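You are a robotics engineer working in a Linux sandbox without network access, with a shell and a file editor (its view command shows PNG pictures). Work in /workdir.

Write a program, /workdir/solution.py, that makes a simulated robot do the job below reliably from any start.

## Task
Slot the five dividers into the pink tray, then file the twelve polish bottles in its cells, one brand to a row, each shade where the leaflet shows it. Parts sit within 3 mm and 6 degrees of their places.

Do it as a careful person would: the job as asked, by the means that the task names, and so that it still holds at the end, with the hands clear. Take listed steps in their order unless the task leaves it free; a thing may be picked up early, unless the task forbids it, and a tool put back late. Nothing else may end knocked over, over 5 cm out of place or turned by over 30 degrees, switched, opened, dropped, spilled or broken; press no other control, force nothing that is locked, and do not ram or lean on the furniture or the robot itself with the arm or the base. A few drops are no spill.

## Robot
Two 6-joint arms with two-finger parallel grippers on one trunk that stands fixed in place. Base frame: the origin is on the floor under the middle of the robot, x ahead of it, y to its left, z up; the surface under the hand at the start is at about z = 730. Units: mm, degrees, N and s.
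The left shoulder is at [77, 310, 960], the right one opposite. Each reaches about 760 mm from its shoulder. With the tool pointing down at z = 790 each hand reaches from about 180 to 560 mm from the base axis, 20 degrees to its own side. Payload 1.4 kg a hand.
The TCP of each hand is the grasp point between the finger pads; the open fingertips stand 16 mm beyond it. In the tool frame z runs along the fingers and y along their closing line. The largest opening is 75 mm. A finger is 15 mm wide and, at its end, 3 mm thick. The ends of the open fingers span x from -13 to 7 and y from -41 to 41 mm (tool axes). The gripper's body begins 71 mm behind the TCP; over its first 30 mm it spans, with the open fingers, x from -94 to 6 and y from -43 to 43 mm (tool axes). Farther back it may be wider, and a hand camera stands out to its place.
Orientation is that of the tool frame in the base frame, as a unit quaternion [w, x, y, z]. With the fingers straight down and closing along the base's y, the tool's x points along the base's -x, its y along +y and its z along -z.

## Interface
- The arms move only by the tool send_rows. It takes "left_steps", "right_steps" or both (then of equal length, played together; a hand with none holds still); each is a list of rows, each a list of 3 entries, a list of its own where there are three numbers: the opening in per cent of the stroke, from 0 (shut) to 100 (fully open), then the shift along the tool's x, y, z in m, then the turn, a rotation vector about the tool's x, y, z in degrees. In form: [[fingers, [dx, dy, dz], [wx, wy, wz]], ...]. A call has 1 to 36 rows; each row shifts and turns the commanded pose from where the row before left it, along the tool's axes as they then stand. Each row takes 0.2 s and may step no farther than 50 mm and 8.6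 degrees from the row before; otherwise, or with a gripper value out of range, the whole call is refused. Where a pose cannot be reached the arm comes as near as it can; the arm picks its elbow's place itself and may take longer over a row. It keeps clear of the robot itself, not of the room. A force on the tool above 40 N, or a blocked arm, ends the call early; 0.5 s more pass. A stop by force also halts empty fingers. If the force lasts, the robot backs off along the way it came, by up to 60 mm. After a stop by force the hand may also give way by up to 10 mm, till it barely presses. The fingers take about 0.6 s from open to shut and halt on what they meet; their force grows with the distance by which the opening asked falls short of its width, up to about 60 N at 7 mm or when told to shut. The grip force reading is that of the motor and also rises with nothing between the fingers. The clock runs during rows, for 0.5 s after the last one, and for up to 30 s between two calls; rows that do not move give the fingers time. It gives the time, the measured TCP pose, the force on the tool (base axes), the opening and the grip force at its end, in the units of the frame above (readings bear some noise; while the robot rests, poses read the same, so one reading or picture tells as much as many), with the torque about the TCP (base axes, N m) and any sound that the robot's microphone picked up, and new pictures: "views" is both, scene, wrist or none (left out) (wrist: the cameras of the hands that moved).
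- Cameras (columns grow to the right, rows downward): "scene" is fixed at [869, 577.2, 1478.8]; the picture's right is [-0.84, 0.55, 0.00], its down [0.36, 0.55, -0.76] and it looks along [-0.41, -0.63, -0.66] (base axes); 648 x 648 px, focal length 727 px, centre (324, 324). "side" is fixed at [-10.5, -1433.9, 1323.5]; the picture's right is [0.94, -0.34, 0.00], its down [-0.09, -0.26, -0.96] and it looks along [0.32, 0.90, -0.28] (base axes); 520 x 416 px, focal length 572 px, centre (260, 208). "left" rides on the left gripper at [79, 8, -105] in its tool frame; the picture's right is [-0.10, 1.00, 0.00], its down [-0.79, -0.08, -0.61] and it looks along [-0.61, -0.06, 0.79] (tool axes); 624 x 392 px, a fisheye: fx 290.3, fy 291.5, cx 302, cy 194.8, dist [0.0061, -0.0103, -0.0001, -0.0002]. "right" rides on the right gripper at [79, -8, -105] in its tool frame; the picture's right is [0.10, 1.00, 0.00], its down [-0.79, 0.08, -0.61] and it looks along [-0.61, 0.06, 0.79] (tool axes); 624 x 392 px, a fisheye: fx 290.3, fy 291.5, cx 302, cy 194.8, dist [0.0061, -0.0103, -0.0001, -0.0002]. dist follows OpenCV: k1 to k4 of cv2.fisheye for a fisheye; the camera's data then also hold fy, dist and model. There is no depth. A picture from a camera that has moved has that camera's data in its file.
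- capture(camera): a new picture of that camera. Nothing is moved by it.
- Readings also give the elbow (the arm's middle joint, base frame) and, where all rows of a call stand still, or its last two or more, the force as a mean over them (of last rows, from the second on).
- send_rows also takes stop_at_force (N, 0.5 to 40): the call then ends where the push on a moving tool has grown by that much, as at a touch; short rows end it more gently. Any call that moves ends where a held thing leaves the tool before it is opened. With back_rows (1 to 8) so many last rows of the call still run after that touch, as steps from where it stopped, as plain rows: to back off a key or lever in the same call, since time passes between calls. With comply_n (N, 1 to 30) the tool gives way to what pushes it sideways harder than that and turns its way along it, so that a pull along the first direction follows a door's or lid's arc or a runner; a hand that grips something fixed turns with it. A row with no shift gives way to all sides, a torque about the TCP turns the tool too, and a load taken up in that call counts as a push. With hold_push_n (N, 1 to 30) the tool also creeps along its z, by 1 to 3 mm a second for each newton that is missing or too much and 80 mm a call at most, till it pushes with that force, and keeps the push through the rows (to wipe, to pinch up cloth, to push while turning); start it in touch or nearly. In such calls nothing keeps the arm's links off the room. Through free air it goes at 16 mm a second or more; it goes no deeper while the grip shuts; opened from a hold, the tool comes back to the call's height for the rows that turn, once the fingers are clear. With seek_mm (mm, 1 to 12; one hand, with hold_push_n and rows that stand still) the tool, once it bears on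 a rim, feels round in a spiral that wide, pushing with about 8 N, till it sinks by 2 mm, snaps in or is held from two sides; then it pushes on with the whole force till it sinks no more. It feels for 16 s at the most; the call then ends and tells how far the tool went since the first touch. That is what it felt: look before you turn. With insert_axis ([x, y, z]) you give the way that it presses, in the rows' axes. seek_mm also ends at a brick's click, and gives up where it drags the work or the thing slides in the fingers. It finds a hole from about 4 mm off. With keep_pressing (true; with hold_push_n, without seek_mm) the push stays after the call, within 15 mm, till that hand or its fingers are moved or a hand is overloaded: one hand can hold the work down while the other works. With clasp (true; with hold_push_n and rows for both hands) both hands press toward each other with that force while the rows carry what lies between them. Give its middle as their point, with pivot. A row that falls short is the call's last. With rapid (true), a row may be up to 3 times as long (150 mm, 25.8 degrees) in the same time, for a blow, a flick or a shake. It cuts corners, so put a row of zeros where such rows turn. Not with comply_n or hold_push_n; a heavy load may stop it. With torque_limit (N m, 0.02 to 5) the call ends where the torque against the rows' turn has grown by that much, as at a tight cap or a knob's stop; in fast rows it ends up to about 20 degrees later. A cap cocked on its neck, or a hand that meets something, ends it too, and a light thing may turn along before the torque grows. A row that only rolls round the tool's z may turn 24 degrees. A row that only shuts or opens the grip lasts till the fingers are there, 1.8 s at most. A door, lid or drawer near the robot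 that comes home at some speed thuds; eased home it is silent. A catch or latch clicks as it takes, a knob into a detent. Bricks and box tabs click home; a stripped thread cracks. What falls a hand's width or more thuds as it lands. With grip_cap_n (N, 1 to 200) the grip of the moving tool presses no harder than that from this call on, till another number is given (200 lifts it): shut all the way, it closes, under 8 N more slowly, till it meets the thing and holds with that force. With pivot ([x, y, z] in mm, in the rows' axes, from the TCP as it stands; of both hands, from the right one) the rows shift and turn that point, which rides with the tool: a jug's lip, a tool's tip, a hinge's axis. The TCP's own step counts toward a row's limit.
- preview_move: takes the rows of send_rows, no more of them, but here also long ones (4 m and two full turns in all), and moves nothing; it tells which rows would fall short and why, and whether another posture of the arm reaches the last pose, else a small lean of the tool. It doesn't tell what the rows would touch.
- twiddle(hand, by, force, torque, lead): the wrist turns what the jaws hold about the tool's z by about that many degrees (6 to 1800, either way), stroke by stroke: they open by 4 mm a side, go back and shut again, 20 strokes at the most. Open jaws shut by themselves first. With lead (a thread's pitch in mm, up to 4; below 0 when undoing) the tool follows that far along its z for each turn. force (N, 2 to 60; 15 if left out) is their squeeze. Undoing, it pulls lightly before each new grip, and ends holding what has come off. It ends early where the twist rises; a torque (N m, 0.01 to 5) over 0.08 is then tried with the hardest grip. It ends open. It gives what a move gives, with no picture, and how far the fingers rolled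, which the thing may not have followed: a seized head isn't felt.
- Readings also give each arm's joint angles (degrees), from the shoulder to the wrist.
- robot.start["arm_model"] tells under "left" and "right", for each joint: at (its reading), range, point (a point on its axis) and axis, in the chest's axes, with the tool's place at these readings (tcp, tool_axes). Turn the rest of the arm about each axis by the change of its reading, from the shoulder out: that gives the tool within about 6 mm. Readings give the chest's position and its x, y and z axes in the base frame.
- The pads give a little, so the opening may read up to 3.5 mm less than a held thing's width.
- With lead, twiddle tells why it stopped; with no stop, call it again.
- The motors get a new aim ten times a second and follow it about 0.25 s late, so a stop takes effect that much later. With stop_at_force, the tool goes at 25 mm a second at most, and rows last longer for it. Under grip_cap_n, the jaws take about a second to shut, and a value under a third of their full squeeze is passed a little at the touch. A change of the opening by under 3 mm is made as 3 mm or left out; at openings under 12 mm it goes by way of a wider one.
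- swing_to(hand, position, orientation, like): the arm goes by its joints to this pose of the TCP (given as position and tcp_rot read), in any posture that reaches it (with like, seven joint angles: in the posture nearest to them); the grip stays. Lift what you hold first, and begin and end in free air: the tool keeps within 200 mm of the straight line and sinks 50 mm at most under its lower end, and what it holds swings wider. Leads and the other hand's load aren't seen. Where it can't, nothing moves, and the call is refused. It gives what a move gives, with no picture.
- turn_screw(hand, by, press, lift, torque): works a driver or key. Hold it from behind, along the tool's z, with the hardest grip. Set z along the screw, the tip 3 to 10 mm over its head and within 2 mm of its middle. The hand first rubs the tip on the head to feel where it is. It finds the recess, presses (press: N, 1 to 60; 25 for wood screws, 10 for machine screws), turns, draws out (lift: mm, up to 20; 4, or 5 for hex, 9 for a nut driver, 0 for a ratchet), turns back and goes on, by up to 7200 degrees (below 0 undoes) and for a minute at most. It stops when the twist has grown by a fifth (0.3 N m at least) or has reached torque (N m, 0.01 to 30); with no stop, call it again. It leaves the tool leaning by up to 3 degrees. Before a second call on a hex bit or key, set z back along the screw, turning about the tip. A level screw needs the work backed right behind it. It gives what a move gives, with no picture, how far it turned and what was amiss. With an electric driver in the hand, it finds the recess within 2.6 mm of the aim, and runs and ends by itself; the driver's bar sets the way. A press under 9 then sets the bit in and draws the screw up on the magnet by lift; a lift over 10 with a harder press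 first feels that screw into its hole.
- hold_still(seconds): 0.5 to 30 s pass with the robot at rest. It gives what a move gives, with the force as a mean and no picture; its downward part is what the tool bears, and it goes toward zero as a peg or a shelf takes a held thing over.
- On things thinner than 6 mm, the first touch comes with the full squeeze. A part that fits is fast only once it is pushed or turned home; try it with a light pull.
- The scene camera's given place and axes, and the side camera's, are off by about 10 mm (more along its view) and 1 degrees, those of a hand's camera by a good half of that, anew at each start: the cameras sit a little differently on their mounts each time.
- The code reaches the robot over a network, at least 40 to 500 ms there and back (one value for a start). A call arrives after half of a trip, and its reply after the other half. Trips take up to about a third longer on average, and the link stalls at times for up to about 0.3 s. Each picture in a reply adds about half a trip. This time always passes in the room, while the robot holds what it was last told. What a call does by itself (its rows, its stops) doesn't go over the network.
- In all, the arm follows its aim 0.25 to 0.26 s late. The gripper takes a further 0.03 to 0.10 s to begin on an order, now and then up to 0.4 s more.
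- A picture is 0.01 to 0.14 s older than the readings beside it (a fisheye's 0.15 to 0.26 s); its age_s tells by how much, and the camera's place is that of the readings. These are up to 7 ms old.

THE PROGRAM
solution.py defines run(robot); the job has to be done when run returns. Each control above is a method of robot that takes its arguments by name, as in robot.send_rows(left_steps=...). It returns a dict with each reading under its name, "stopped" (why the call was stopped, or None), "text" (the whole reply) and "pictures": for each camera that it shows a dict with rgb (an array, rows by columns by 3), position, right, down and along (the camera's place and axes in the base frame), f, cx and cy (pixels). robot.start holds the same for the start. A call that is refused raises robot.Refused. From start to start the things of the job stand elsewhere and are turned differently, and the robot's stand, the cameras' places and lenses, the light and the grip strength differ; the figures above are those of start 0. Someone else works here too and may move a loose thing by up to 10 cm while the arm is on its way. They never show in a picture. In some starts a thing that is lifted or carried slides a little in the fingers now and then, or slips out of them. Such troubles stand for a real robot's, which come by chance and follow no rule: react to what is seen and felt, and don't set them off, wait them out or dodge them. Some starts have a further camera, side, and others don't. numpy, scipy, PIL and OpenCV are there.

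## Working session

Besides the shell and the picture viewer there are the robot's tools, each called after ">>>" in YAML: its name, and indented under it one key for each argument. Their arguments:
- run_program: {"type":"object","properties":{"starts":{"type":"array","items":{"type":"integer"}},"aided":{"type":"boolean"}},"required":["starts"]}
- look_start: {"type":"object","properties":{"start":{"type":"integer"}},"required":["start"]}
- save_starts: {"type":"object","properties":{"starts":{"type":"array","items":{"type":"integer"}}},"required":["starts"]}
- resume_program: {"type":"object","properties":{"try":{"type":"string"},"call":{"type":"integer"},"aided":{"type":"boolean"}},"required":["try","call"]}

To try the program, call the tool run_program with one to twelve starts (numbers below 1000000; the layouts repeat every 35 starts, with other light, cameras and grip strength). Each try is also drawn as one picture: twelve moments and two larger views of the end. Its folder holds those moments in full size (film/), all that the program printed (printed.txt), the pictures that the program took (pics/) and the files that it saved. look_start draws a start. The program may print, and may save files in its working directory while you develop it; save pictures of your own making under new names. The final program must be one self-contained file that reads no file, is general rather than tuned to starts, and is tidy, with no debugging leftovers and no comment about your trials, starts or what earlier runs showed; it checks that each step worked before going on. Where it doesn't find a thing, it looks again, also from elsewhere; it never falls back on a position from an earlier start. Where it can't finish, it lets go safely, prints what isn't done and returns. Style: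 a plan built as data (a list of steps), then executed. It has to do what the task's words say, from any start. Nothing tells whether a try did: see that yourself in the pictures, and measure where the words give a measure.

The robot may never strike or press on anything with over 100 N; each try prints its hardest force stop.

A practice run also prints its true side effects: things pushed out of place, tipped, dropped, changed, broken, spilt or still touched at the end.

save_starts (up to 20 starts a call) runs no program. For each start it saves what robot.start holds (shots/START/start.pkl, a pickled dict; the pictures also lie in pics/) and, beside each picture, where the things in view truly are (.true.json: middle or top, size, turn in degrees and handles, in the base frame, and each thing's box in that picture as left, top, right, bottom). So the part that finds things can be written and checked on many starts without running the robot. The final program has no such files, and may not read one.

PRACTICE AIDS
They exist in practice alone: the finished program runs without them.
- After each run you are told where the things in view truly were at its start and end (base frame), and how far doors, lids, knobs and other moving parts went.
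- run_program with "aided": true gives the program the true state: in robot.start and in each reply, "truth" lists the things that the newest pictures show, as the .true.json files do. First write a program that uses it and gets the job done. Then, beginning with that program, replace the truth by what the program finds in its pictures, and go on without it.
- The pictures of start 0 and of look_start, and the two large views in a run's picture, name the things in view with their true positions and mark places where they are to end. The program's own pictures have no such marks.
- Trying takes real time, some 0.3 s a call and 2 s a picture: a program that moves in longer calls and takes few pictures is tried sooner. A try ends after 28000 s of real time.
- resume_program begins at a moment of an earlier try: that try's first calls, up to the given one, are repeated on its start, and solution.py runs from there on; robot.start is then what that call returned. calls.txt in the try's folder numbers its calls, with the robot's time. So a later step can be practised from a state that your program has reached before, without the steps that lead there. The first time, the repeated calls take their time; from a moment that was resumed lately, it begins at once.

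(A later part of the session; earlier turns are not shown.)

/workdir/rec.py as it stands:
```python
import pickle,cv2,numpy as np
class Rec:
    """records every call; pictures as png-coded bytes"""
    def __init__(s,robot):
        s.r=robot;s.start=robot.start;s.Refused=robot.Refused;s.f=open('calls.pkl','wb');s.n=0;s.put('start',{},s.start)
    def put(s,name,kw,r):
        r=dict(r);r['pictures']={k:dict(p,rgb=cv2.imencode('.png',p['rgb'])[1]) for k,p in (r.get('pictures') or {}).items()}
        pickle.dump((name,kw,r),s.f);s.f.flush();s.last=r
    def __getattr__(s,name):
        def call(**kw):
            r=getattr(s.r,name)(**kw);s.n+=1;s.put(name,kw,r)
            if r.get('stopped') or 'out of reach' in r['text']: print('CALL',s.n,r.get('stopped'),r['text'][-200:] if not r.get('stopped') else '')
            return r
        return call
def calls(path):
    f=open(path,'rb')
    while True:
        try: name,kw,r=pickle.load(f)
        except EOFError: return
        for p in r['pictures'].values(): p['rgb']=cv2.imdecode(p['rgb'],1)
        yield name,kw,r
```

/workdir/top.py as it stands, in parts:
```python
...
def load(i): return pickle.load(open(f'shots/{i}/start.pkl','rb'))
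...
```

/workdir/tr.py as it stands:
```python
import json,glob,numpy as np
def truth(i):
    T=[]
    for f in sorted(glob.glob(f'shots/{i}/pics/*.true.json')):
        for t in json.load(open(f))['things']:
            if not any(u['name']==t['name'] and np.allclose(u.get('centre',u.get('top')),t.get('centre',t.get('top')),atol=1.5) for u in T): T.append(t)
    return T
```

```bash
cd /workdir; cat src/o_worker.py; cat src/x_dbg.py x_dbg.py 2>/dev/null; cat build.py ed.py lg rp.py
```

```text
# ------------------------------------------------------------------ working

TOUR = (((-70, -70), 75, 290, 5), ((-60, -190), 10, 360, 5), ((20, -330), -35, 300, 10),
        ((190, -250), -10, 330, 15), ((140, -30), 45, 300, 15), ((270, -90), 0, 320, 30))


class Lost(Mishap):
    """A thing is not where it was seen last."""


class Worker:
    """Looks at the table and moves things on it, one arm at a time."""

    def __init__(self, robot):
        self.robot, self.table = robot, Table(robot)
        self.arms = [Arm(robot, name) for name in SIDES]
        self.scene = self.busy = self.held = self.hold = None

    # ---- getting about

    def travel(self, arm, q, opening, solids, load=()):
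        if self.busy not in (None, arm):
            self.park(solids)
        self.busy = arm
        stations = route(arm, q, max(opening, 0), solids, load)
        if stations is None:
            raise Mishap(f'the {arm.name} arm has no free way')
        arm.swing(stations, opening)

    def park(self, solids):
        if self.busy:
            self.travel(self.busy, rest_joints(self.busy), self.busy.opening, solids)
            self.busy = None

    def recover(self, mishap):
        """Raise a hand that was stopped, and set anew what its rows count from."""
        print('Trouble:', mishap)
        tripped(self,mishap) #DBG
        for arm in self.arms:
            if arm.adrift:
                with suppress(Mishap):
                    arm.glide(raised(arm.pose, HOVER), pace=8)
                with suppress(Mishap):
                    arm.jump(np.clip(arm.q, SAFE_LOW, SAFE_HIGH))

    # ---- looking

    def look(self, arm):
        view = self.table.look(arm)
        self.remember([view])
        log('look',arm.name,'b%.2f t%.2f'%(view.match['board'].share,view.match['tray'].share),'trim',difference(arm.pose,arm.pose_at(arm.link)),'tray',difference(self.table.tray,self.table.board)[[0,1,5]]) #DBG
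        return view

    def remember(self, views):
        self.scene.follow_tray()
        for thing in self.scene.things:
            if thing.pose is not None and thing is not self.held:
                thing.views = closest(thing.views + [view for view in views if view.placed], thing.middle, 8)

    def tour(self, stops):
        """Views from high over the table, by both arms; a stop is a point on the board and how to look at it."""
        board, views = self.table.board, []
        solids = [block([-900, -900, -100], [900, 900, 94]).placed(board), block([230, -900, 0], [900, 900, 300]).placed(board)]
        for arm in sorted(self.arms, key=lambda arm: arm is not self.busy):
            pictures = []
            for (x, y), azimuth, distance, tilt in stops:
                for q in vantages(arm, apply(board, np.array([x, y * arm.side, 20])), azimuth * arm.side, distance, tilt, solids)[:1]:
                    self.travel(arm, q, STROKE, solids)
                    pictures.append((self.table.capture(arm.name), arm.link))
            if not arm.errors.records:
                arm.mount = fit_mount([view for view, _ in pictures], arm.mount)
            views += [self.table.place_by_hand(view, arm, q) for view, q in pictures]
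        return [view for view in views if view.placed]

    def find_things(self, views):
        """Look in the views for everything that isn't seen to be in its place."""
        scene, table = self.scene, self.table
        scene.follow_tray()
        sought = [thing for thing in scene.things if not scene.is_seated(thing)]
        dividers = [thing for thing in sought if isinstance(thing.shape, Divider)]
        poses = find_bottles([thing.name for thing in sought if thing not in dividers], views, table, scene.sheet)
        poses.update(zip([divider.name for divider in dividers], find_dividers(views, table, [divider.shape for divider in dividers])))
        for thing in sought:
            thing.pose, thing.views, thing.examined = poses.get(thing.name), [], False
            log('found',thing.name,None if thing.pose is None else (thing.middle,thing.pose[:3,2])) #DBG
        self.remember(views)

    def recognise(self, thing, views):
        """Fit a thing's pose to fresh views; raises Lost where they don't show it."""
        pose, match = thing.shape.fit(thing.pose, views, self.table)
        log('recognise',thing.name,difference(pose,thing.pose),'%.2f'%match.share,match.expected) #DBG
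        if match.share < 0.25:
            thing.pose = None
            raise Lost(f'the {thing.name} is not where it was')
        thing.pose = pose

    def visit(self, arm, point, swing, distance, tilt):
        """Look at a point from a direction that is swung aside from the arm's own; None where it can't."""
        solids = self.scene.solids()
        for q in vantages(arm, point, bearing(point - shoulder(arm.side)) + swing, distance, tilt, solids)[:1]:
            self.travel(arm, q, STROKE, solids)
            return self.look(arm)

    def nearest_arm(self, point):
        return min(self.arms, key=lambda arm: np.linalg.norm(point - shoulder(arm.side)) - 60 * (arm is self.busy))

    def examine(self, bottle):
        """Look at a bottle from several sides, to tell just how it lies or how its faces are turned."""
        arm = self.nearest_arm(bottle.middle)
        views = [view for swing in (-50, 0, 50) if (view := self.visit(arm, bottle.middle, swing, 170, 20))]
        self.recognise(bottle, views)
        if is_upright(bottle.pose):
            bottle.pose = bottle.shape.fit_faces(bottle.pose, bottle.views)
            log('faces',bottle.name,'%.1f'%bearing(bottle.pose[:3,0]),np.array([v.scale_at(bottle.middle) for v in bottle.views])) #DBG
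        bottle.examined = True

    # ---- handling

    def grasps(self, move):
        return max(0.6, move.grip.width - 5) < move.arm.width < move.grip.width + 4

    def take(self, move):
        """Shut the fingers on a thing; tells whether it was where the move had been planned for."""
        thing, arm, grip = move.thing, move.arm, move.grip
        planned = thing.pose @ grip.taking
        self.travel(arm, arm.joints_for(raised(planned, HOVER)), grip.opening, self.scene.solids())
        self.recognise(thing, [self.look(arm)])
        goal = thing.pose @ grip.taking
        if np.linalg.norm(difference(goal, planned)) > 8:
            return False
        arm.glide(raised(goal, HOVER / 2), goal, pace=6)
        miss = difference(inverse(goal) @ arm.pose, np.eye(4))
        self.hold = inverse(grip.holding @ nudged(np.eye(4), miss * [1, 0, 1, 0, 1, 0]))
        arm.set_fingers(0)
        log('take',thing.name,'miss',miss,'width %.1f/%.1f'%(arm.width,grip.width)) #DBG
        if not self.grasps(move):
            self.release(move)
            thing.examined = False
            raise Mishap(f'the fingers missed the {thing.name}')
        self.held = thing
        return True

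    def release(self, move):
        self.held = None
        move.arm.set_fingers(move.grip.opening)
        move.arm.glide(raised(move.arm.pose, HOVER), pace=7)

    def watch(self, arm):
        """Look at the held thing and at what lies below it."""
        view = self.look(arm)
        pose, match = self.held.shape.fit_held(view.tool @ self.hold, view)
        log('held',difference(inverse(view.tool)@pose@inverse(self.hold),np.eye(4)),'%.2f'%match.share,match.expected,'w %.1f'%arm.width) #DBG
        if match.share > 0.25:
            self.hold = inverse(view.tool) @ pose
        return view

    def way_to(self, move, place):
        """A function that gives the held thing's stages down to a place; those in the tray go along with it."""
        table, local = self.table, inverse(self.table.tray) @ place
        if table.in_tray(place[:3, 3]):
            return lambda: move.thing.shape.way_in(table.tray @ local, move.grip)
        return lambda: way_down(place)

    def miss(self, arm, stage):
        """How far the held thing's ends are from where a stage ends, along the axes of that pose."""
        ends = self.held.shape.ends
        return apply(inverse(stage.poses[-1]) @ arm.pose @ self.hold, ends) - ends

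    def bring(self, move, way):
        """Carry the held thing over a place and let it down there, aiming anew from each picture."""
        thing, arm = move.thing, move.arm
        load = [carried(self.hold, solid.balls()) for solid in thing.shape.solids]
        for _ in range(3):
            self.travel(arm, arm.joints_for(way()[0].poses[-1] @ inverse(self.hold)), 0, self.scene.solids(thing), load)
            self.watch(arm)
            log('over',self.miss(arm,way()[0]).ravel()) #DBG
            if np.all(np.abs(self.miss(arm, way()[0])) < way()[0].tolerance):
                break
        else:
            raise Mishap(f'the {thing.name} could not be brought over its place')
        drift = np.zeros(3)
        for attempt in range(5):
            for k in range(1, len(way())):
                arm.glide(*(way()[k].poses @ shift(-drift) @ inverse(self.hold)), pace=4)
                if way()[k].seen:
                    self.watch(arm)
                miss = self.miss(arm, way()[k])
                log('down',k,miss.ravel()) #DBG
                if np.linalg.norm(miss / way()[k].tolerance, axis=1).max() > 1 + 0.12 * attempt:
                    drift += way()[k].seen * np.clip(miss.mean(0) / 2, -1, 1) * [1, 1, 0]
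                    break
            else:
                return
            arm.glide(raised(arm.pose, way()[0].poses[-1][2, 3] - (arm.pose @ self.hold)[2, 3]), pace=7)
            if not way()[k].seen:
                self.watch(arm)
        raise Mishap(f'the {thing.name} would not go in')

    def draw_tray(self, move):
        if self.take(move):
            move.arm.glide(move.target @ inverse(self.hold), pace=3)
            pose = move.arm.pose @ self.hold
            self.table.tray = flat_pose(*pose[:2, 3], BOARD_TOP, bearing(pose[:3, 0]))
            self.release(move)
            self.look(move.arm)

    def carry(self, move):
        """Take a thing to its target, or else back to where it was, and see how it came to rest."""
        thing, arm = move.thing, move.arm
        onward = self.way_to(move, move.target)
        if not self.take(move):
            return
        for way in (onward, onward, self.way_to(move, thing.pose)):
            try:
                if (arm.pose @ self.hold)[2, 3] < thing.pose[2, 3] + HOVER / 2:
                    arm.glide(raised(arm.pose, HOVER), pace=7)
                self.bring(move, way)
                break
            except Mishap as mishap:
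                self.recover(mishap)
            if not self.grasps(move):
                self.held = thing.pose = None
                raise Lost(f'the {thing.name} slipped out of the fingers')
        thing.pose, thing.views = arm.pose @ self.hold, []
        self.release(move)
        self.recognise(thing, [self.look(arm)])
        thing.examined = self.table.in_tray(thing.middle)

    # ---- the steps of the job; each tells whether it was seen to have worked

    def put_in_place(self, thing):
        """Move a thing, and what is in its way, till it is seen to be in its place."""
        for _ in range(12):
            if self.scene.is_seated(thing):
                log('SEATED',thing.name,np.array(self.scene.misplacement(thing))) #DBG
                return True
            try:
                if thing.pose is None:
                    self.find_things(self.tour(TOUR))
                    continue
                if isinstance(thing.shape, Bottle) and not thing.examined and not (is_upright(thing.pose) and len(thing.shape.turns) > 4):
                    self.examine(thing)
                move = self.scene.next_move(thing)
                if move is None:
                    return False
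                log('MOVE',move.thing.name,move.arm.name,'%.1f'%move.cost,'grip',move.grip.holding[:3,3],move.grip.holding[:3,2],'to',move.target[:3,3],move.target[:3,2]) #DBG
                (self.draw_tray if move.thing is self.scene.tray else self.carry)(move)
            except Mishap as mishap:
                self.recover(mishap)
        return False

    def get_ready(self):
        for arm in sorted(self.arms, key=lambda arm: -arm.side * arm.pose[1, 3]):
            arm.jump(rest_joints(arm))
        if not self.table.locate(View(self.robot.start['pictures']['scene'])):
            self.table.locate(self.table.capture('scene'))
        views = self.tour(TOUR)
        scene = self.scene = Scene(self.table, self.arms)
        scene.sheet = LEAFLET.find(views, self.table.board)
        rows = LEAFLET.read(views, scene.sheet)
        slots = [(shape, slot) for shape in (LONG, SHORT) for slot in shape.slots]
        scene.things = [Thing(f'divider {k + 1}', shape, place=place) for k, (shape, place) in enumerate(slots)]
        for row, names in enumerate(rows):
            columns = sorted(range(4), key=lambda column: abs((self.table.tray @ cell(row, column))[1, 3]))
            scene.things += [Thing(names[column], BOTTLES[names[column]], place=cell(row, column)) for column in columns]
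        self.find_things(views)
        scene.feet = [foot.placed(thing.pose) for thing in scene.things[:len(slots)] if thing.pose is not None for foot in thing.shape.feet]


def run(robot):
    robot = debug(robot) #DBG
    worker = Worker(robot)
    worker.get_ready()
    for thing in worker.scene.things:
        if not worker.put_in_place(thing):
            print('Not done:', thing.name)
    worker.park(worker.scene.solids())
    finish(worker) #DBG
import sys;sys.path.insert(0,'/workdir')
import pickle as _p,time as _t
from rec import Rec
np.set_printoptions(precision=1,suppress=True,linewidth=220)
_R=[]
def debug(robot):
    _R[:]=[Rec(robot),open('log.txt','w')];return _R[0]
def log(*a):
    if _R: print(_R[0].n,*a,file=_R[1],flush=True)
def finish(w):
    _p.dump(dict(board=w.table.board,tray=w.table.tray,things={t.name:(t.pose,t.place) for t in w.scene.things}),open('end.pkl','wb'))
LIMIT=[3,520]
_M=[]
def tripped(w,m):
    log('MISHAP',m);_M.append(m)
    if len(_M)>=LIMIT[0] or w.robot.n>LIMIT[1]:
        finish(w);raise _Stop()
class _Stop(BaseException): pass
_run=run
def run(robot):
    try: _run(robot)
    except _Stop: print('debug stop')
import glob,sys
src='\n\n'.join(open(f).read() for f in sorted(glob.glob('/workdir/src/*.py')))
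dbg=src+'\n\n'+open('/workdir/x_dbg.py').read()
open('/workdir/lib.py','w').write(dbg)
if sys.argv[1:]==['final']: out=''.join(l for l in src.splitlines(True) if '#DBG' not in l)
else: out=dbg+('\n\n'+open(sys.argv[1]).read() if sys.argv[1:] else '')
open('/workdir/solution.py','w').write(out)
def sub(p,a,b):
    p=p if '/' in p or p.startswith('x_') else 'src/'+p
    s=open(p).read();assert s.count(a)==1,(p,a,s.count(a));open(p,'w').write(s.replace(a,b))
#!/bin/bash
# lg run from to : compact log
awk -v a=${2:-0} -v b=${3:-99999} '$1>=a && $1<=b' runs/$1/log.txt | grep -v ' found ' | sed -E 's/ +/ /g; s/\[ /[/g; s/ \]/]/g; s/-0\.([] ])/0\1/g; s/\.([] ])/\1/g'
"""replay a recorded run through the current lib; returns the worker at call n"""
import os;os.environ.setdefault('OMP_NUM_THREADS','1');os.environ.setdefault('OPENBLAS_NUM_THREADS','1')
import sys,numpy as np
from rec import calls
class End(BaseException): pass
class Fake:
    class Refused(Exception): pass
    def __init__(s,path,stop):
        s.it=calls(path);s.start=next(s.it)[2];s.n=0;s.stop=stop;s.last=s.start
    def __getattr__(s,name):
        def call(**kw):
            if s.n>=s.stop: raise End(name,kw)
            try: nm,k,r=next(s.it)
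            except StopIteration: raise End(name,kw)
            if nm!=name: print('DIVERGED at',s.n+1,nm,name);raise End(name,kw)
            s.n+=1;s.last=r;s.kw=k
            return r
        return call
def replay(run,stop,L=None,quiet=False):
    if L is None: import lib as L
    f=Fake(f'/workdir/runs/{run}/calls.pkl',stop);keep=[]
    init=L.Worker.__init__
    def grab(s,r): init(s,r);keep.append(s)
    L.Worker.__init__=grab;L.debug=lambda r:r;L.finish=lambda w:None
    L.log=(lambda *a:None) if quiet else (lambda *a:print(f.n,*a))
    frames=[]
    try: L.run(f)
    except End:
        tb=sys.exc_info()[2]
        while tb: frames.append(tb.tb_frame);tb=tb.tb_next
    L.Worker.__init__=init
    w=keep[0];w.frames={fr.f_code.co_name:dict(fr.f_locals) for fr in frames}
    return w
def own(run):
    """the library as that run had it"""
    import importlib.util as u
    s=u.spec_from_file_location('own',f'/workdir/runs/{run}/solution.py');m=u.module_from_spec(s);sys.modules['own']=m;s.loader.exec_module(m);return m
```

```bash
cd /workdir; ls runs | tail -8; ./lg 023_start17 0 400 | cut -c1-170 | head -150
```

```text
021_start0
021_start4
022_start0
022_start4
023_start0
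023_start17
023_start26
023_start4
27 MOVE divider 1 right 0.8 grip [-22.8 0 28] [0.1 0 -1] to [442.9 -59.7 740] [0 0 1]
29 look right b0.57 t0.87 trim [-0.2 -0.3 -0.3 0 -0.1 -0.1] tray [59 -0.2 -0.3]
29 recognise divider 1 [-0.6 0 0 0 0 -0.4] 0.86 80
31 take divider 1 miss [-0.2 1 0.8 -0.1 0.1 0.1] width 1.8/2.0
34 look right b0.67 t0.82 trim [-0.7 -0.2 0.2 0 -0.3 0.1] tray [60 0 0]
34 held [0.7 0.1 -0.1 0 0 0.2] 0.67 20 w 1.8
34 over [1.3 0.1 2 1.3 -1 2.3]
36 look right b0.44 t0.69 trim [1 0.1 -0.3 0 0.4 0.1] tray [60.8 -0.1 0.1]
36 held [0 0 0 0 0 0] 0.67 20 w 1.8
36 down 1 [1 -2.3 0.1 1 -2 0.1]
39 look right b0.42 t0.75 trim [0.4 0 -0.3 0 0.2 0.1] tray [60.6 0 0.1]
39 held [0 0 0 0 0 0] 0.67 20 w 1.8
39 down 1 [-1.2 1.3 -1.5 -1.2 1 -1.3]
42 look right b0.41 t0.72 trim [0.7 0 -0.5 0 0.3 0] tray [60.7 0.1 0.1]
42 held [0 0 0 0 0 0] 0.67 20 w 1.8
42 down 1 [-1 1 -2.4 -1 0.3 -2.5]
43 down 2 [2.2 1.1 1.7 2.2 0.9 2.8]
44 down 3 [2.8 -2.4 3 2.8 -2.3 4.6]
47 look right b0.69 t0.67 trim [-0.8 -0.4 0.2 -0.1 -0.4 0] tray [62 0.5 0]
47 recognise divider 1 [-2.4 -0.6 -1.9 -0.7 0.1 -0.1] 0.89 80
47 SEATED divider 1 [0.2 0.2]
47 MOVE divider 2 right 1.0 grip [-22.8 0 28] [0.1 0 -1] to [403.5 -59.5 740] [0 0 1]
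49 look right b0.54 t0.86 trim [-0.1 0.4 -0.2 0 -0.1 0] tray [61.6 0.7 -0.1]
49 recognise divider 2 [-0.4 0.2 0 0 0 -0.2] 0.80 80
51 take divider 2 miss [-0.4 0.5 0.6 -0.3 -0.2 0] width 1.8/2.0
54 look right b0.68 t0.87 trim [1.2 0.2 0 0 0.4 0] tray [63.6 0.5 0]
54 held [0.3 0.1 0 0 0 0.1] 0.67 20 w 1.8
54 over [1.5 -2.3 1.1 1.5 -2.8 1.4]
56 look right b0.71 t0.71 trim [0.8 0.2 0.1 0 0.3 0.1] tray [63.7 0.3 0.1]
56 held [0 -0.1 0 0 0 0.1] 0.67 20 w 1.8
56 down 1 [0.3 -0.9 -0.2 0.3 -1.4 -0.6]
57 down 2 [1.5 -0.3 1.8 1.5 -0.1 1.4]
58 down 3 [3 -2.6 2.4 3 -2.8 4]
60 look right b0.68 t0.68 trim [0.7 -0.7 -0.1 0 0.3 -0.1] tray [67.1 1.4 -0.1]
60 held [0 0 0 0 0 -0.1] 0.67 20 w 1.8
62 look right b0.72 t0.73 trim [0.4 0.1 0.1 0 0.1 0] tray [67.3 1.3 -0.1]
62 held [0 -0.1 0 0 0 0.1] 0.67 20 w 1.8
62 down 1 [0.7 -0.4 -0.3 0.7 -0.7 -0.3]
63 down 2 [2.1 0.4 1.7 2.1 0.4 1.7]
64 down 3 [2.8 -2.6 2.5 2.8 -3 3.1]
67 look right b0.71 t0.67 trim [0.5 -0.3 0 -0.1 0.2 0] tray [69.1 1.8 -0.2]
67 recognise divider 2 [-2 -0.6 -0.8 -0.6 0.4 0.2] 0.89 80
67 SEATED divider 2 [0.8 0.4]
67 MOVE divider 3 left 3.1 grip [4.6 0 27.5] [-0.3 0 -0.9] to [431.1 -58.2 740] [0 0 1]
70 look left b0.67 t0.86 trim [0 0.1 0 0 0 0.1] tray [67.2 1.9 -0.1]
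70 recognise divider 3 [-0.6 0.7 0 0 0 0.2] 0.84 53
72 take divider 3 miss [-0.4 -0.6 -0.7 -0.2 -0.2 -0.2] width 1.8/2.0
75 look left b0.34 t0.92 trim [0.2 0 0 0 0 -0.1] tray [68.9 0.5 -0.4]
75 held [0.6 0.1 -0.2 0.1 0 0.1] 0.35 39 w 1.8
75 over [-2.2 0.3 3.4 -2.2 0.1 2.7]
77 look left b0.35 t0.91 trim [0.5 -0.1 0 0 0 0.1] tray [69 0 -0.3]
77 held [0 0 0 0 0 0] 0.33 41 w 1.8
77 down 1 [-0.2 -0.2 -1.9 -0.2 -0.3 -1.7]
78 down 2 [-3.2 -0.4 2.9 -3.2 -0.8 2]
79 down 3 [-3.9 1.8 3.3 -3.9 2.4 1.9]
82 look left b0.35 t0.91 trim [-0.1 0.1 -0.2 0 0 0] tray [70.1 -1.9 0]
82 recognise divider 3 [-1.9 1.8 -0.8 0.6 0.9 -0.4] 0.84 53
82 SEATED divider 3 [0.4 0.2]
82 MOVE divider 4 left 3.0 grip [4.6 0 27.5] [-0.3 0 -0.9] to [432.1 -20.9 740] [0 0 1]
84 look left b0.65 t0.86 trim [-0.1 0 -0.2 0 0 0] tray [68.5 -1.1 0]
84 recognise divider 4 [-0.4 0.3 0 0 0 0.1] 0.84 53
86 take divider 4 miss [-0.9 0.4 -0.4 -0.1 -0.2 -0.1] width 1.8/2.0
89 look left b0.39 t0.81 trim [-0.2 0.6 0 0 0 0] tray [69.9 -0.3 0]
89 held [1.2 0 -0.5 0.1 0 0.2] 0.37 36 w 1.8
89 over [1.5 1.7 4.3 1.5 1.2 3.1]
91 look left b0.37 t0.86 trim [0.4 0.8 0 -0.1 0 0] tray [69.8 -0.1 0]
91 held [0 0 0 0 0 0] 0.40 35 w 1.8
91 down 1 [-0.3 0.3 -0.2 -0.3 0.7 -0.4]
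92 down 2 [-2.9 -1.1 2.8 -2.9 -1.1 1.7]
93 down 3 [-3.9 2.3 3.9 -3.9 2.5 2.5]
95 look left b0.44 t0.82 trim [-0.2 0.7 -0.2 0 0 0] tray [72 -2.5 0]
95 held [0 0 0 0 0 0] 0.40 35 w 1.8
97 look left b0.37 t0.86 trim [0.3 0.3 0 0 -0.1 0] tray [71.9 -3.3 0]
97 held [0 0 0 0 0 0] 0.40 35 w 1.8
97 down 1 [0 0.5 -0.3 0 1.1 -0.5]
98 down 2 [-2.1 -0.1 3.7 -2.1 -0.1 2.7]
99 down 3 [-4.3 2 4.9 -4.3 1.9 3.5]
101 look left b0.39 t0.82 trim [-0.2 0.5 -0.1 0 0 0] tray [74.2 -4.8 -0.1]
101 held [0 0 0 0 0 0.1] 0.40 35 w 1.8
103 look left b0.41 t0.86 trim [0 0.7 -0.3 0 0 0] tray [74.1 -5 -0.1]
103 held [0 0 0 0 0 0] 0.40 35 w 1.8
103 down 1 [-0.5 0.3 -0.1 -0.5 0.9 0.1]
104 down 2 [-2.6 0.3 2.5 -2.6 0.3 1.9]
105 down 3 [-3.8 2.6 4.1 -3.8 2.8 2.8]
108 look left b0.36 t0.82 trim [-0.1 0.6 0 0 0 0] tray [76.1 -7 0]
108 recognise divider 4 [-1.8 2.4 -1.7 0.6 0.8 0.1] 0.84 53
108 SEATED divider 4 [0.4 0.2]
108 MOVE divider 5 right 10.7 grip [-3.8 0 27.7] [0.3 0 -1] to [438.1 -108 740] [0 0 1]
111 look right b0.48 t0.86 trim [-0.2 0.3 -0.3 0 -0.1 0] tray [74.4 -7.6 0]
111 recognise divider 5 [-0.2 0.8 0 0 0 0] 0.84 53
113 take divider 5 miss [1.3 0.4 1 -0.1 0.2 0.1] width 1.8/2.0
116 look right b0.31 t0.79 trim [0.2 -0.9 -0.1 0 0 0] tray [76.3 -10.1 0]
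116 held [1.2 0.1 -0.3 0 0 0.1] 0.63 17 w 1.8
116 over [-0.2 0.6 0.9 -0.2 0.6 0.9]
118 look right b0.32 t0.85 trim [0.4 -1.5 -0.1 0.1 -0.1 0.1] tray [76.2 -11 0]
118 held [0 0 0 0 0 0] 0.63 17 w 1.8
118 down 1 [1.1 1 -0.7 1.1 0.9 -0.3]
119 down 2 [2.9 -0.4 1.8 2.9 -0.2 2.5]
120 down 3 [4.5 2.1 1.8 4.5 2 3.4]
122 look right b0.31 t0.74 trim [0.1 -1.1 -0.2 0 -0.1 0.1] tray [78.9 -8.5 0.2]
122 held [0 0 0 0 0 0] 0.63 17 w 1.8
124 look right b0.32 t0.86 trim [0.8 -1.2 0.1 0.1 -0.1 0.1] tray [79 -9.1 0.2]
124 held [0 0.1 0 0 0 -0.1] 0.63 17 w 1.8
124 down 1 [-0.1 0.3 -1.6 -0.1 0.4 -2]
125 down 2 [3.1 0.2 2.1 3.1 0.4 3.3]
126 down 3 [4.8 2.6 2.2 4.8 2.4 3.8]
128 look right b0.30 t0.75 trim [0.1 -1.1 -0.1 0.1 -0.1 0.1] tray [80.8 -6.5 0.2]
128 held [0 0 0 0 0 0] 0.63 17 w 1.8
130 look right b0.28 t0.86 trim [0.2 -0.9 -0.1 0 0 0.1] tray [80.9 -6.5 0.2]
130 held [0 0.1 0 0 0 0] 0.63 17 w 1.8
130 down 1 [0.3 1.1 1 0.3 0.6 1]
131 down 2 [2.3 0.3 1.8 2.3 0.7 2.4]
132 down 3 [4.7 2.2 1.8 4.7 2.1 3.3]
135 look right b0.29 t0.74 trim [0 -0.9 -0.2 0.1 0 0.1] tray [82.2 -5.1 0.2]
135 recognise divider 5 [-2.7 -1.6 -0.4 -0.4 1.4 0] 0.84 53
135 SEATED divider 5 [0.5 0.6]
137 look right b0.45 t0.89 trim [1.4 -0.9 -1 -0.1 0.1 -0.1] tray [82.5 -5 0.1]
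139 look right b0.33 t0.71 trim [0.1 -0.4 -0.3 0.1 -0.1 0.1] tray [82 -4 0.1]
141 look right b0.54 t0.79 trim [0.3 -0.6 0 0 0.1 0] tray [81.9 -3.2 0]
141 recognise red [0.5 -1.1 0 0 0 0] 0.64 328
141 faces red 170.7 [1.8 1.8 1.8 1.7 1.7 1.7 1.7 1.7]
141 MOVE red right 0.6 grip [1.1 -1.3 72.7] [-0.2 0.3 -0.9] to [484.9 -1.7 740] [0 0 1]
143 look right b0.56 t0.85 trim [0.9 -0.5 -1 -0.2 0 0] tray [82.4 -4.1 0.1]
143 recognise red [0.4 0.1 0 0 0 0] 0.60 107
145 take red miss [-0.4 0.6 -0.1 -0.2 -0.2 0.1] width 17.5/18.0
148 look right b0.30 t0.75 trim [0.1 -0.4 -0.3 0.1 0.1 0] tray [81.3 -1.9 0]
148 held [-1.5 -0.2 0 0.3 0.5 -0.1] 0.70 84 w 17.1
148 over [-0.4 2.4 0.6 -0.5 2.6 0.6]
150 look right b0.29 t0.80 trim [0.6 0.6 -0.1 0 0.1 0] tray [82.1 -1 0.1]
150 held [-0.2 0 0.6 0 -0.3 0] 0.56 84 w 17.1
150 down 1 [0.3 0.8 0.9 0.2 0.6 0.9]
153 look right b0.31 t0.79 trim [0.5 0.5 -0.4 -0.1 0.1 0] tray [82 -0.9 0.1]
153 recognise red [-0.3 -0.7 0.6 0.2 0.3 0] 0.58 107
153 SEATED red [1.1 0.3]
156 look left b0.72 t0.68 trim [0.1 0.4 -0.1 0 0 0] tray [81.6 -1.2 0.3]
158 look left b0.39 t0.69 trim [0.2 0.7 -0.3 -0.1 0 0] tray [81.8 -1.3 0.1]
160 look left b0.37 t0.64 trim [-0.3 -0.4 0.2 0 0 -0.2] tray [82.6 -0.5 0.3]
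160 recognise grey [0.2 1 0 0 0 0] 0.53 326
160 faces grey 48.0 [1.7 1.7 1.7 1.5 1.4 1.4 1.4 1.4]
160 MOVE grey left 1.2 grip [1.6 0.6 72.7] [-0.3 -0.1 -0.9] to [485.5 -39.8 740] [0 0 1]
162 look left b0.83 t0.82 trim [-0.2 -0.4 0.3 0 -0.1 0] tray [80.7 -2.5 -0.1]
162 recognise grey [-0.7 -1.3 0 0 0 0] 0.60 106
164 take grey miss [-1.6 1.5 -0.7 -0.3 -0.2 0.2] width 17.5/18.0
167 look left b0.68 t0.62 trim [0.3 -0.3 -0.4 0 0.1 -0.1] tray [81.8 -1.4 -0.1]
167 held [-0.5 0 -1.7 0.1 1.7 0] 0.44 85 w 17.5
167 over [-1.2 5.3 -0.5 -2.1 4.6 -0.5]
169 look left b0.58 t0.59 trim [0.6 1.3 -0.1 0 0.1 0.1] tray [81.4 -2.4 -0.3]
169 held [0.4 -0.1 -0.8 0 -0.5 0] 0.40 83 w 17.1
169 down 1 [1.4 0.7 2.7 1.6 0.7 2.7]
172 look left b0.59 t0.61 trim [-0.7 0.5 0 0 0 0] tray [81.1 -1.7 0]
```

```bash
cd /workdir; cat sv.py; cat t56.py; ls shots/0 shots/0/pics; python3 - <<'E'
import json,glob,numpy as np
for s in range(35):
    t=json.load(open(glob.glob(f'shots/{s}/pics/*scene*.true.json')[0]))
    if s==0: print(str(t)[:900])
E
```

```text
import pickle,glob,os
from lib import *
from rec import calls
from tr import truth
class Rb:
    def __init__(s,st): s.start=st
def have(): return sorted({int(p.split('start')[1]) for p in glob.glob('runs/01[789]_start*')+glob.glob('runs/020_start*') if os.path.exists(p+'/calls.pkl')})
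def survey(s,fresh=False):
    f=f'cache/sv{s}.pkl'
    if fresh or not os.path.exists(f):
        os.makedirs('cache',exist_ok=True)
        C=calls(sorted(glob.glob(f'runs/01[789]_start{s}/calls.pkl')+glob.glob(f'runs/020_start{s}/calls.pkl'))[-1]);st=next(C)[2];A={h:Arm(Rb(st),h) for h in SIDES};tb=Table(None);raw={h:[] for h in SIDES};V=[]
        scene=View(st['pictures']['scene']);scene.h='scene';tb.locate(scene)
        for n,kw,r in C:
            if n=='capture':
                c=kw['camera'];v=View(r['pictures'][c])
                if c=='scene': tb.locate(v);v.h='scene';scene=v
                else: raw[c].append((v,A[c].link.copy()))
            else:
                for h in SIDES:
                    if h+'_steps' in kw or kw.get('hand')==h: A[h].read(r)
        for h,a in A.items():
            a.mount=fit_mount([v for v,q in raw[h]],a.mount)
            for v,q in raw[h]: tb.place_by_hand(v,a,q);v.h=h;V.append(v)
            a.robot=None
        pickle.dump((tb,V+[scene],list(A.values())),open(f,'wb'))
    tb,V,A=pickle.load(open(f,'rb'))
    T=truth(s%35);o=np.array(min(t['centre'] for t in T if t['name']=='long divider'))
    M=tb.board@inverse(shift([o[0]+125,o[1]-85,BOARD_TOP]))
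    for t in T: t['c']=apply(M,np.array(t['centre']));t['y']=t['yaw']+bearing(M[:3,0])
    return tb,V,A,T
if __name__=='__main__':
    for s in have():
        tb,V,A,T=survey(s,True);print(s,' '.join('%s%.2f/%.2f'%('' if getattr(v,'placed',1) else '!',v.match['board'].share,v.match['tray'].share) for v in V),tb.board[:2,3].round(),bearing(tb.board[:3,0]).round(1))
import pickle,sys,time
from lib import *
np.set_printoptions(precision=0,suppress=True,linewidth=200)
def world(s):
    tb,A,lf,order,F,D=pickle.load(open(f'cache/world{s}.pkl','rb'))
    for a in A: a.errors.usual=np.median([r[1] for r in a.errors.records],0)[:3];a.trim=np.eye(4)
    sc=Scene(tb,A);sc.sheet=lf
    for (sh,slot),p in zip(SLOTS,D):
        sc.things.append(Thing('div',sh,p,slot));sc.feet+=[f.placed(p) for f in sh.feet]
    for r,row in enumerate(order):
        cols=sorted(range(4),key=lambda c:abs((tb.tray@cell(r,c))[1,3]))
        sc.things+=[Thing(row[c],BOTTLES[row[c]],F[row[c]],cell(r,c)) for c in cols]
    return sc
if __name__=='__main__':
  for s in map(int,sys.argv[1:]):
    sc=world(s);out=[];t0=time.time();n=0
    for t in sc.things:
        o=[]
        for k in range(8):
            m=sc.next_move(t)
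            if m is None: o.append('NONE'+('' if is_upright(t.pose) else 'L'));break
            a=m.arm;u=m.thing;a.link=rest_joints(a);q0=a.joints_for(raised(u.pose@m.grip.taking,HOVER))
            r=route(a,q0,m.grip.opening,sc.solids());a.link=q0
            if u is sc.tray: r2=1;o.append('pull%.0f'%np.linalg.norm(m.target[:3,3]-u.pose[:3,3]));sc.table.tray=m.target;sc.follow_tray()
            else: r2=route(a,a.joints_for(raised(m.target,u.shape.descent[0])@m.grip.holding),0,sc.solids(u),[carried(inverse(m.grip.holding),x.balls()) for x in u.shape.solids])
            o.append('%s%s%.0f%s%s'%('' if u is t else '['+u.name+']',m.arm.name[0],m.cost,'' if r else '!R1','' if r2 else '!R2'));u.pose=m.target;n+=1
            if sc.is_seated(t): break
        t.pose=sc.table.tray@t.place
        if len(o)>1 or m is None or m.cost>10 or '!' in o[0]: out.append(t.name+':'+','.join(o))
    print(s,n,'%.0fs'%(time.time()-t0),' '.join(out),flush=True)
shots/0:
pics
start.pkl

shots/0/pics:
000_left.json
000_left.png
000_left.true.json
000_right.json
000_right.png
000_right.true.json
000_scene.json
000_scene.png
000_scene.true.json
000_side.json
000_side.png
000_side.true.json
{'time_s': 0.0, 'things': [{'name': 'long divider', 'centre': [370.0, 70.0, 749.0], 'size': [160.0, 2.0, 26.0], 'yaw': -90.0, 'tilt': 0, 'foot_top_z': [736.0, 762.0], 'box': [382, 368, 458, 452]}, {'name': 'long divider', 'centre': [407.0, 70.0, 749.0], 'size': [160.0, 2.0, 26.0], 'yaw': -90.0, 'tilt': 0, 'foot_top_z': [736.0, 762.0], 'box': [361, 378, 436, 464]}, {'name': 'short divider', 'centre': [357.0, -100.0, 749.0], 'size': [119.0, 2.0, 26.0], 'yaw': -90.0, 'tilt': 0, 'foot_top_z': [736.0, 762.0], 'box': [332, 310, 379, 365]}, {'name': 'short divider', 'centre': [390.0, -100.0, 749.0], 'size': [119.0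, 2.0, 26.0], 'yaw': -90.0, 'tilt': 0, 'foot_top_z': [736.0, 762.0], 'box': [315, 317, 360, 374]}, {'name': 'short divider', 'centre': [423.0, -100.0, 749.0], 'size': [119.0, 2.0, 26.0], 'yaw': -90.0, 'tilt': 0, 'foot_top_z': [736.0, 762.0], 'box': [297, 325, 342, 382]}, {'name': 'poli
```

```bash
cd /workdir; ./lg 023_start0 0 400 | cut -c1-170 | head -60; cat runs/023_start0/printed.txt | head
```

```text
27 MOVE divider 1 left 8.6 grip [52.4 0 25.4] [-0.7 0 -0.7] to [611 2.3 740] [0 0 1]
30 look left b0.27 t0.20 trim [2.1 1.1 0.3 0.1 0 0] tray [60.5 2.3 0.1]
30 recognise divider 1 [0.1 1.3 0 0 0 0] 0.89 80
32 take divider 1 miss [0 -1.6 1 -0.1 -0.2 -0.2] width 1.7/2.0
35 look left b0.50 t0.70 trim [0.4 1.2 -0.2 0 0.1 -0.1] tray [60.8 2.6 -0.3]
35 held [0 0 0 0 0 0] 0.00 0 w 1.7
35 over [0.9 -5.3 3.1 0.9 -4.6 3.6]
37 look left b0.30 t0.35 trim [0.7 0.3 -0.6 -0.1 0.1 -0.3] tray [60.8 2.6 -0.3]
37 held [0 0 0 0 0 0] 0.00 0 w 1.7
37 down 1 [-0.5 -0.3 -1.2 -0.5 -0.7 -0.7]
38 down 2 [-5.5 1.7 9.3 -5.5 0.1 7.2]
40 look left b0.49 t0.60 trim [0.5 2.3 -0.3 0 0.1 0.1] tray [61.1 2.6 -0.5]
40 held [0 0 0 0 0 0] 0.00 0 w 1.7
42 look left b0.29 t0.33 trim [0 0.1 0.6 0 0.1 -0.5] tray [61.1 2.6 -0.5]
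42 held [0 0 0 0 0 0] 0.00 0 w 1.7
42 down 1 [-1.5 3.9 -1.5 -1.5 2.7 -2]
45 look left b0.30 t0.30 trim [0.4 -0.1 0.4 0 0.1 -0.3] tray [61.1 2.6 -0.5]
45 held [0 0 0 0 0 0] 0.00 0 w 1.7
45 down 1 [2.1 0.4 -2.7 2.1 1.1 -2]
48 look left b0.27 t0.29 trim [-0.7 0.2 1 0 0 -0.7] tray [61.1 2.6 -0.5]
48 held [0 0 0 0 0 0] 0.00 0 w 1.7
48 down 1 [2.5 3.6 -4.5 2.5 2.6 -3.5]
51 look left b0.30 t0.38 trim [0.3 0.2 0.4 0 0.1 -0.2] tray [61.1 2.6 -0.5]
51 held [0 0 0 0 0 0] 0.00 0 w 1.7
51 down 1 [-2.3 -3.1 -3.6 -2.3 -1.4 -3.5]
52 MISHAP the divider 1 would not go in
54 look left b0.44 t0.67 trim [0 -0.5 -0.5 0 0.1 -0.1] tray [61.4 1.8 -0.5]
54 held [0 0 0 0 0 0] 0.00 0 w 1.7
54 over [1.1 -2 -2.2 1.1 -2.3 -2.7]
56 look left b0.29 t0.44 trim [0.4 -0.2 0.4 -0.2 0.1 -0.2] tray [61.4 1.8 -0.5]
56 held [0 0 0 0 0 0] 0.00 0 w 1.7
56 down 1 [0.8 -0.4 0.6 0.8 -1.2 0.5]
57 down 2 [-2.2 0.7 3.4 -2.2 -0.2 2.6]
58 down 3 [-2.2 -2.5 8.6 -2.2 -2.5 7.4]
60 look left b0.50 t0.63 trim [-0.1 0.8 -0.2 0 0 0] tray [64 3.6 -0.4]
60 held [0 0 0 0 0 0] 0.00 0 w 1.7
62 look left b0.08 t0.30 trim [0.1 -0.1 0.6 -0.1 0.1 -0.1] tray [64 3.6 -0.4]
62 held [0 0 0 0 0 0] 0.00 0 w 1.7
62 down 1 [1.4 0.1 -5 1.4 0.8 -4.5]
65 look left b0.08 t0.32 trim [0.5 0.2 0.7 -0.1 0.1 -0.1] tray [64 3.6 -0.4]
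65 held [0 0 0 0 0 0] 0.00 0 w 1.7
65 down 1 [0.2 0.6 -4.2 0.2 0.8 -3.8]
66 down 2 [-4.8 -2.5 7.9 -4.9 -3.8 6.1]
68 look left b0.48 t0.67 trim [0.6 1.4 0 0 0 0.1] tray [67 4.4 -1.8]
68 held [0 0 0 0 0 0] 0.00 0 w 1.7
70 look left b0.30 t0.69 trim [0 -0.2 -0.1 0 0.1 0] tray [67.1 4.5 -1.8]
70 held [0 0 0 0 0 0] 0.00 0 w 1.7
70 down 1 [-1.4 -2.3 6.9 -1.4 -2.2 6.3]
73 look left b0.19 t0.47 trim [0.6 -0.5 0.5 -0.1 0 -0.3] tray [67.1 5.8 -2]
73 held [0 0 0 0 0 0] 0.00 0 w 1.7
73 down 1 [-2.3 1.2 -0.6 -2.3 0.9 -0.9]
74 down 2 [-2.8 0.1 3.3 -2.8 -1.3 2.9]
75 down 3 [-3.1 -3.2 9.3 -3.1 -3.5 7.1]
77 look left b0.51 t0.72 trim [0 0.7 -0.9 0 0.2 -0.1] tray [69.9 7.7 -2]
77 held [0 0 0 0 0 0] 0.00 0 w 1.7
77 MISHAP the divider 1 would not go in
79 look left b0.31 t0.33 trim [-0.2 1.7 1 0.1 -0.3 0.4] tray [69.9 7.7 -2]
79 held [0 0 0 0 0 0] 0.00 0 w 1.7
79 over [0.2 -1.3 1.1 0.2 -0.7 1.8]
81 look left b0.29 t0.17 trim [0.1 2.5 2.8 0 -0.1 0.2] tray [69.9 7.7 -2]
Trouble: the divider 1 would not go in
Trouble: the divider 1 would not go in
Trouble: the divider 1 would not go in
debug stop
```

```bash
cd /workdir; cat tr.py; python3 - <<'E'
import numpy as np
from tr import truth
for s in range(35):
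    T=truth(s);o=np.array(min(t['centre'] for t in T if t['name']=='long divider'))
    tr=o[:2]+[185,-85]
    cells=np.array([tr+[x,y] for x in(-41,0,41) for y in (-61.5,-20.5,20.5,61.5)])
    d=np.minimum(*[np.linalg.norm(cells-[60,sy],axis=1) for sy in(300,-300)])
    dv=min(np.linalg.norm(tr+[20.5,0]-[60,sy]) for sy in (300,-300))
    B=[t for t in T if 'divider' not in t['name'] and 'bottle' in t['name']]
    r=[min(np.linalg.norm(np.array(t['centre'][:2])-[60,sy]) for sy in(300,-300)) for t in B]
    ly=[(round(x)) for t,x in zip(B,r) if abs(t['tilt'])>30]
    print(s,tr,'cell %.0f div %.0f bottle %.0f'%(d.max(),dv,max(r)),'lying',ly)
E
```

```text
import json,glob,numpy as np
def truth(i):
    T=[]
    for f in sorted(glob.glob(f'shots/{i}/pics/*.true.json')):
        for t in json.load(open(f))['things']:
            if not any(u['name']==t['name'] and np.allclose(u.get('centre',u.get('top')),t.get('centre',t.get('top')),atol=1.5) for u in T): T.append(t)
    return T
0 [555. -15.] cell 612 div 589 bottle 628 lying []
1 [555. -15.] cell 612 div 589 bottle 695 lying [673, 695, 392]
2 [405. 135.] cell 448 div 401 bottle 557 lying [517, 552, 557]
3 [405. -15.] cell 486 div 463 bottle 563 lying [563]
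4 [455. -65.] cell 527 div 477 bottle 555 lying [445, 555]
5 [505. -65.] cell 569 div 521 bottle 653 lying [653, 606]
6 [605.  35.] cell 652 div 625 bottle 696 lying [696]
7 [555.  35.] cell 607 div 580 bottle 649 lying [649]
8 [455. -15.] cell 526 div 504 bottle 557 lying [273, 429]
9 [455.  35.] cell 521 div 493 bottle 563 lying [520, 563]
10 [555. -15.] cell 612 div 589 bottle 672 lying [672]
11 [455. 135.] cell 491 div 447 bottle 605 lying [605, 599]
12 [555. -15.] cell 612 div 589 bottle 676 lying [676, 671, 647]
13 [555. -15.] cell 612 div 589 bottle 660 lying [660]
14 [505. -65.] cell 569 div 521 bottle 637 lying [609, 637]
15 [455.  85.] cell 516 div 468 bottle 552 lying []
16 [455.  85.] cell 516 div 468 bottle 564 lying [457]
17 [405. -65.] cell 487 div 435 bottle 481 lying [312]
18 [505. 135.] cell 536 div 494 bottle 641 lying []
19 [505.  85.] cell 559 div 513 bottle 616 lying [616, 614]
20 [455.  35.] cell 521 div 493 bottle 570 lying [570]
21 [555.  85.] cell 603 div 559 bottle 690 lying [690]
22 [455.  35.] cell 521 div 493 bottle 557 lying []
23 [505. 135.] cell 536 div 494 bottle 646 lying [367]
24 [505.  35.] cell 564 div 536 bottle 606 lying []
25 [455.  85.] cell 516 div 468 bottle 568 lying [568]
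26 [405. -15.] cell 486 div 463 bottle 465 lying []
27 [555. -65.] cell 613 div 567 bottle 646 lying []
28 [555. -65.] cell 613 div 567 bottle 646 lying []
29 [505. 135.] cell 536 div 494 bottle 644 lying [644, 640]
30 [555.  35.] cell 607 div 580 bottle 664 lying [664]
31 [555.  35.] cell 607 div 580 bottle 665 lying []
32 [505. -15.] cell 568 div 546 bottle 636 lying [613, 636]
33 [455.  35.] cell 521 div 493 bottle 575 lying [575, 546]
34 [505.  35.] cell 564 div 536 bottle 598 lying []
```

```bash
cd /workdir; ls runs/023_start17 runs/023_start17/film runs/*.png 2>/dev/null | head -40; python3 -c "
from PIL import Image;import glob
for f in glob.glob('runs/023_start17/*.png'): print(f,Image.open(f).size)"
```

```text
runs/023_start17:
calls.pkl
calls.txt
end.pkl
film
film.png
log.txt
pics
printed.txt
solution.py

runs/023_start17/film:
00_0s.png
01_34s.png
02_73s.png
03_96s.png
04_123s.png
05_156s.png
06_205s.png
07_264s.png
08_331s.png
09_418s.png
10_521s.png
11_638s.png
runs/023_start17/film.png (1280, 1000)
```

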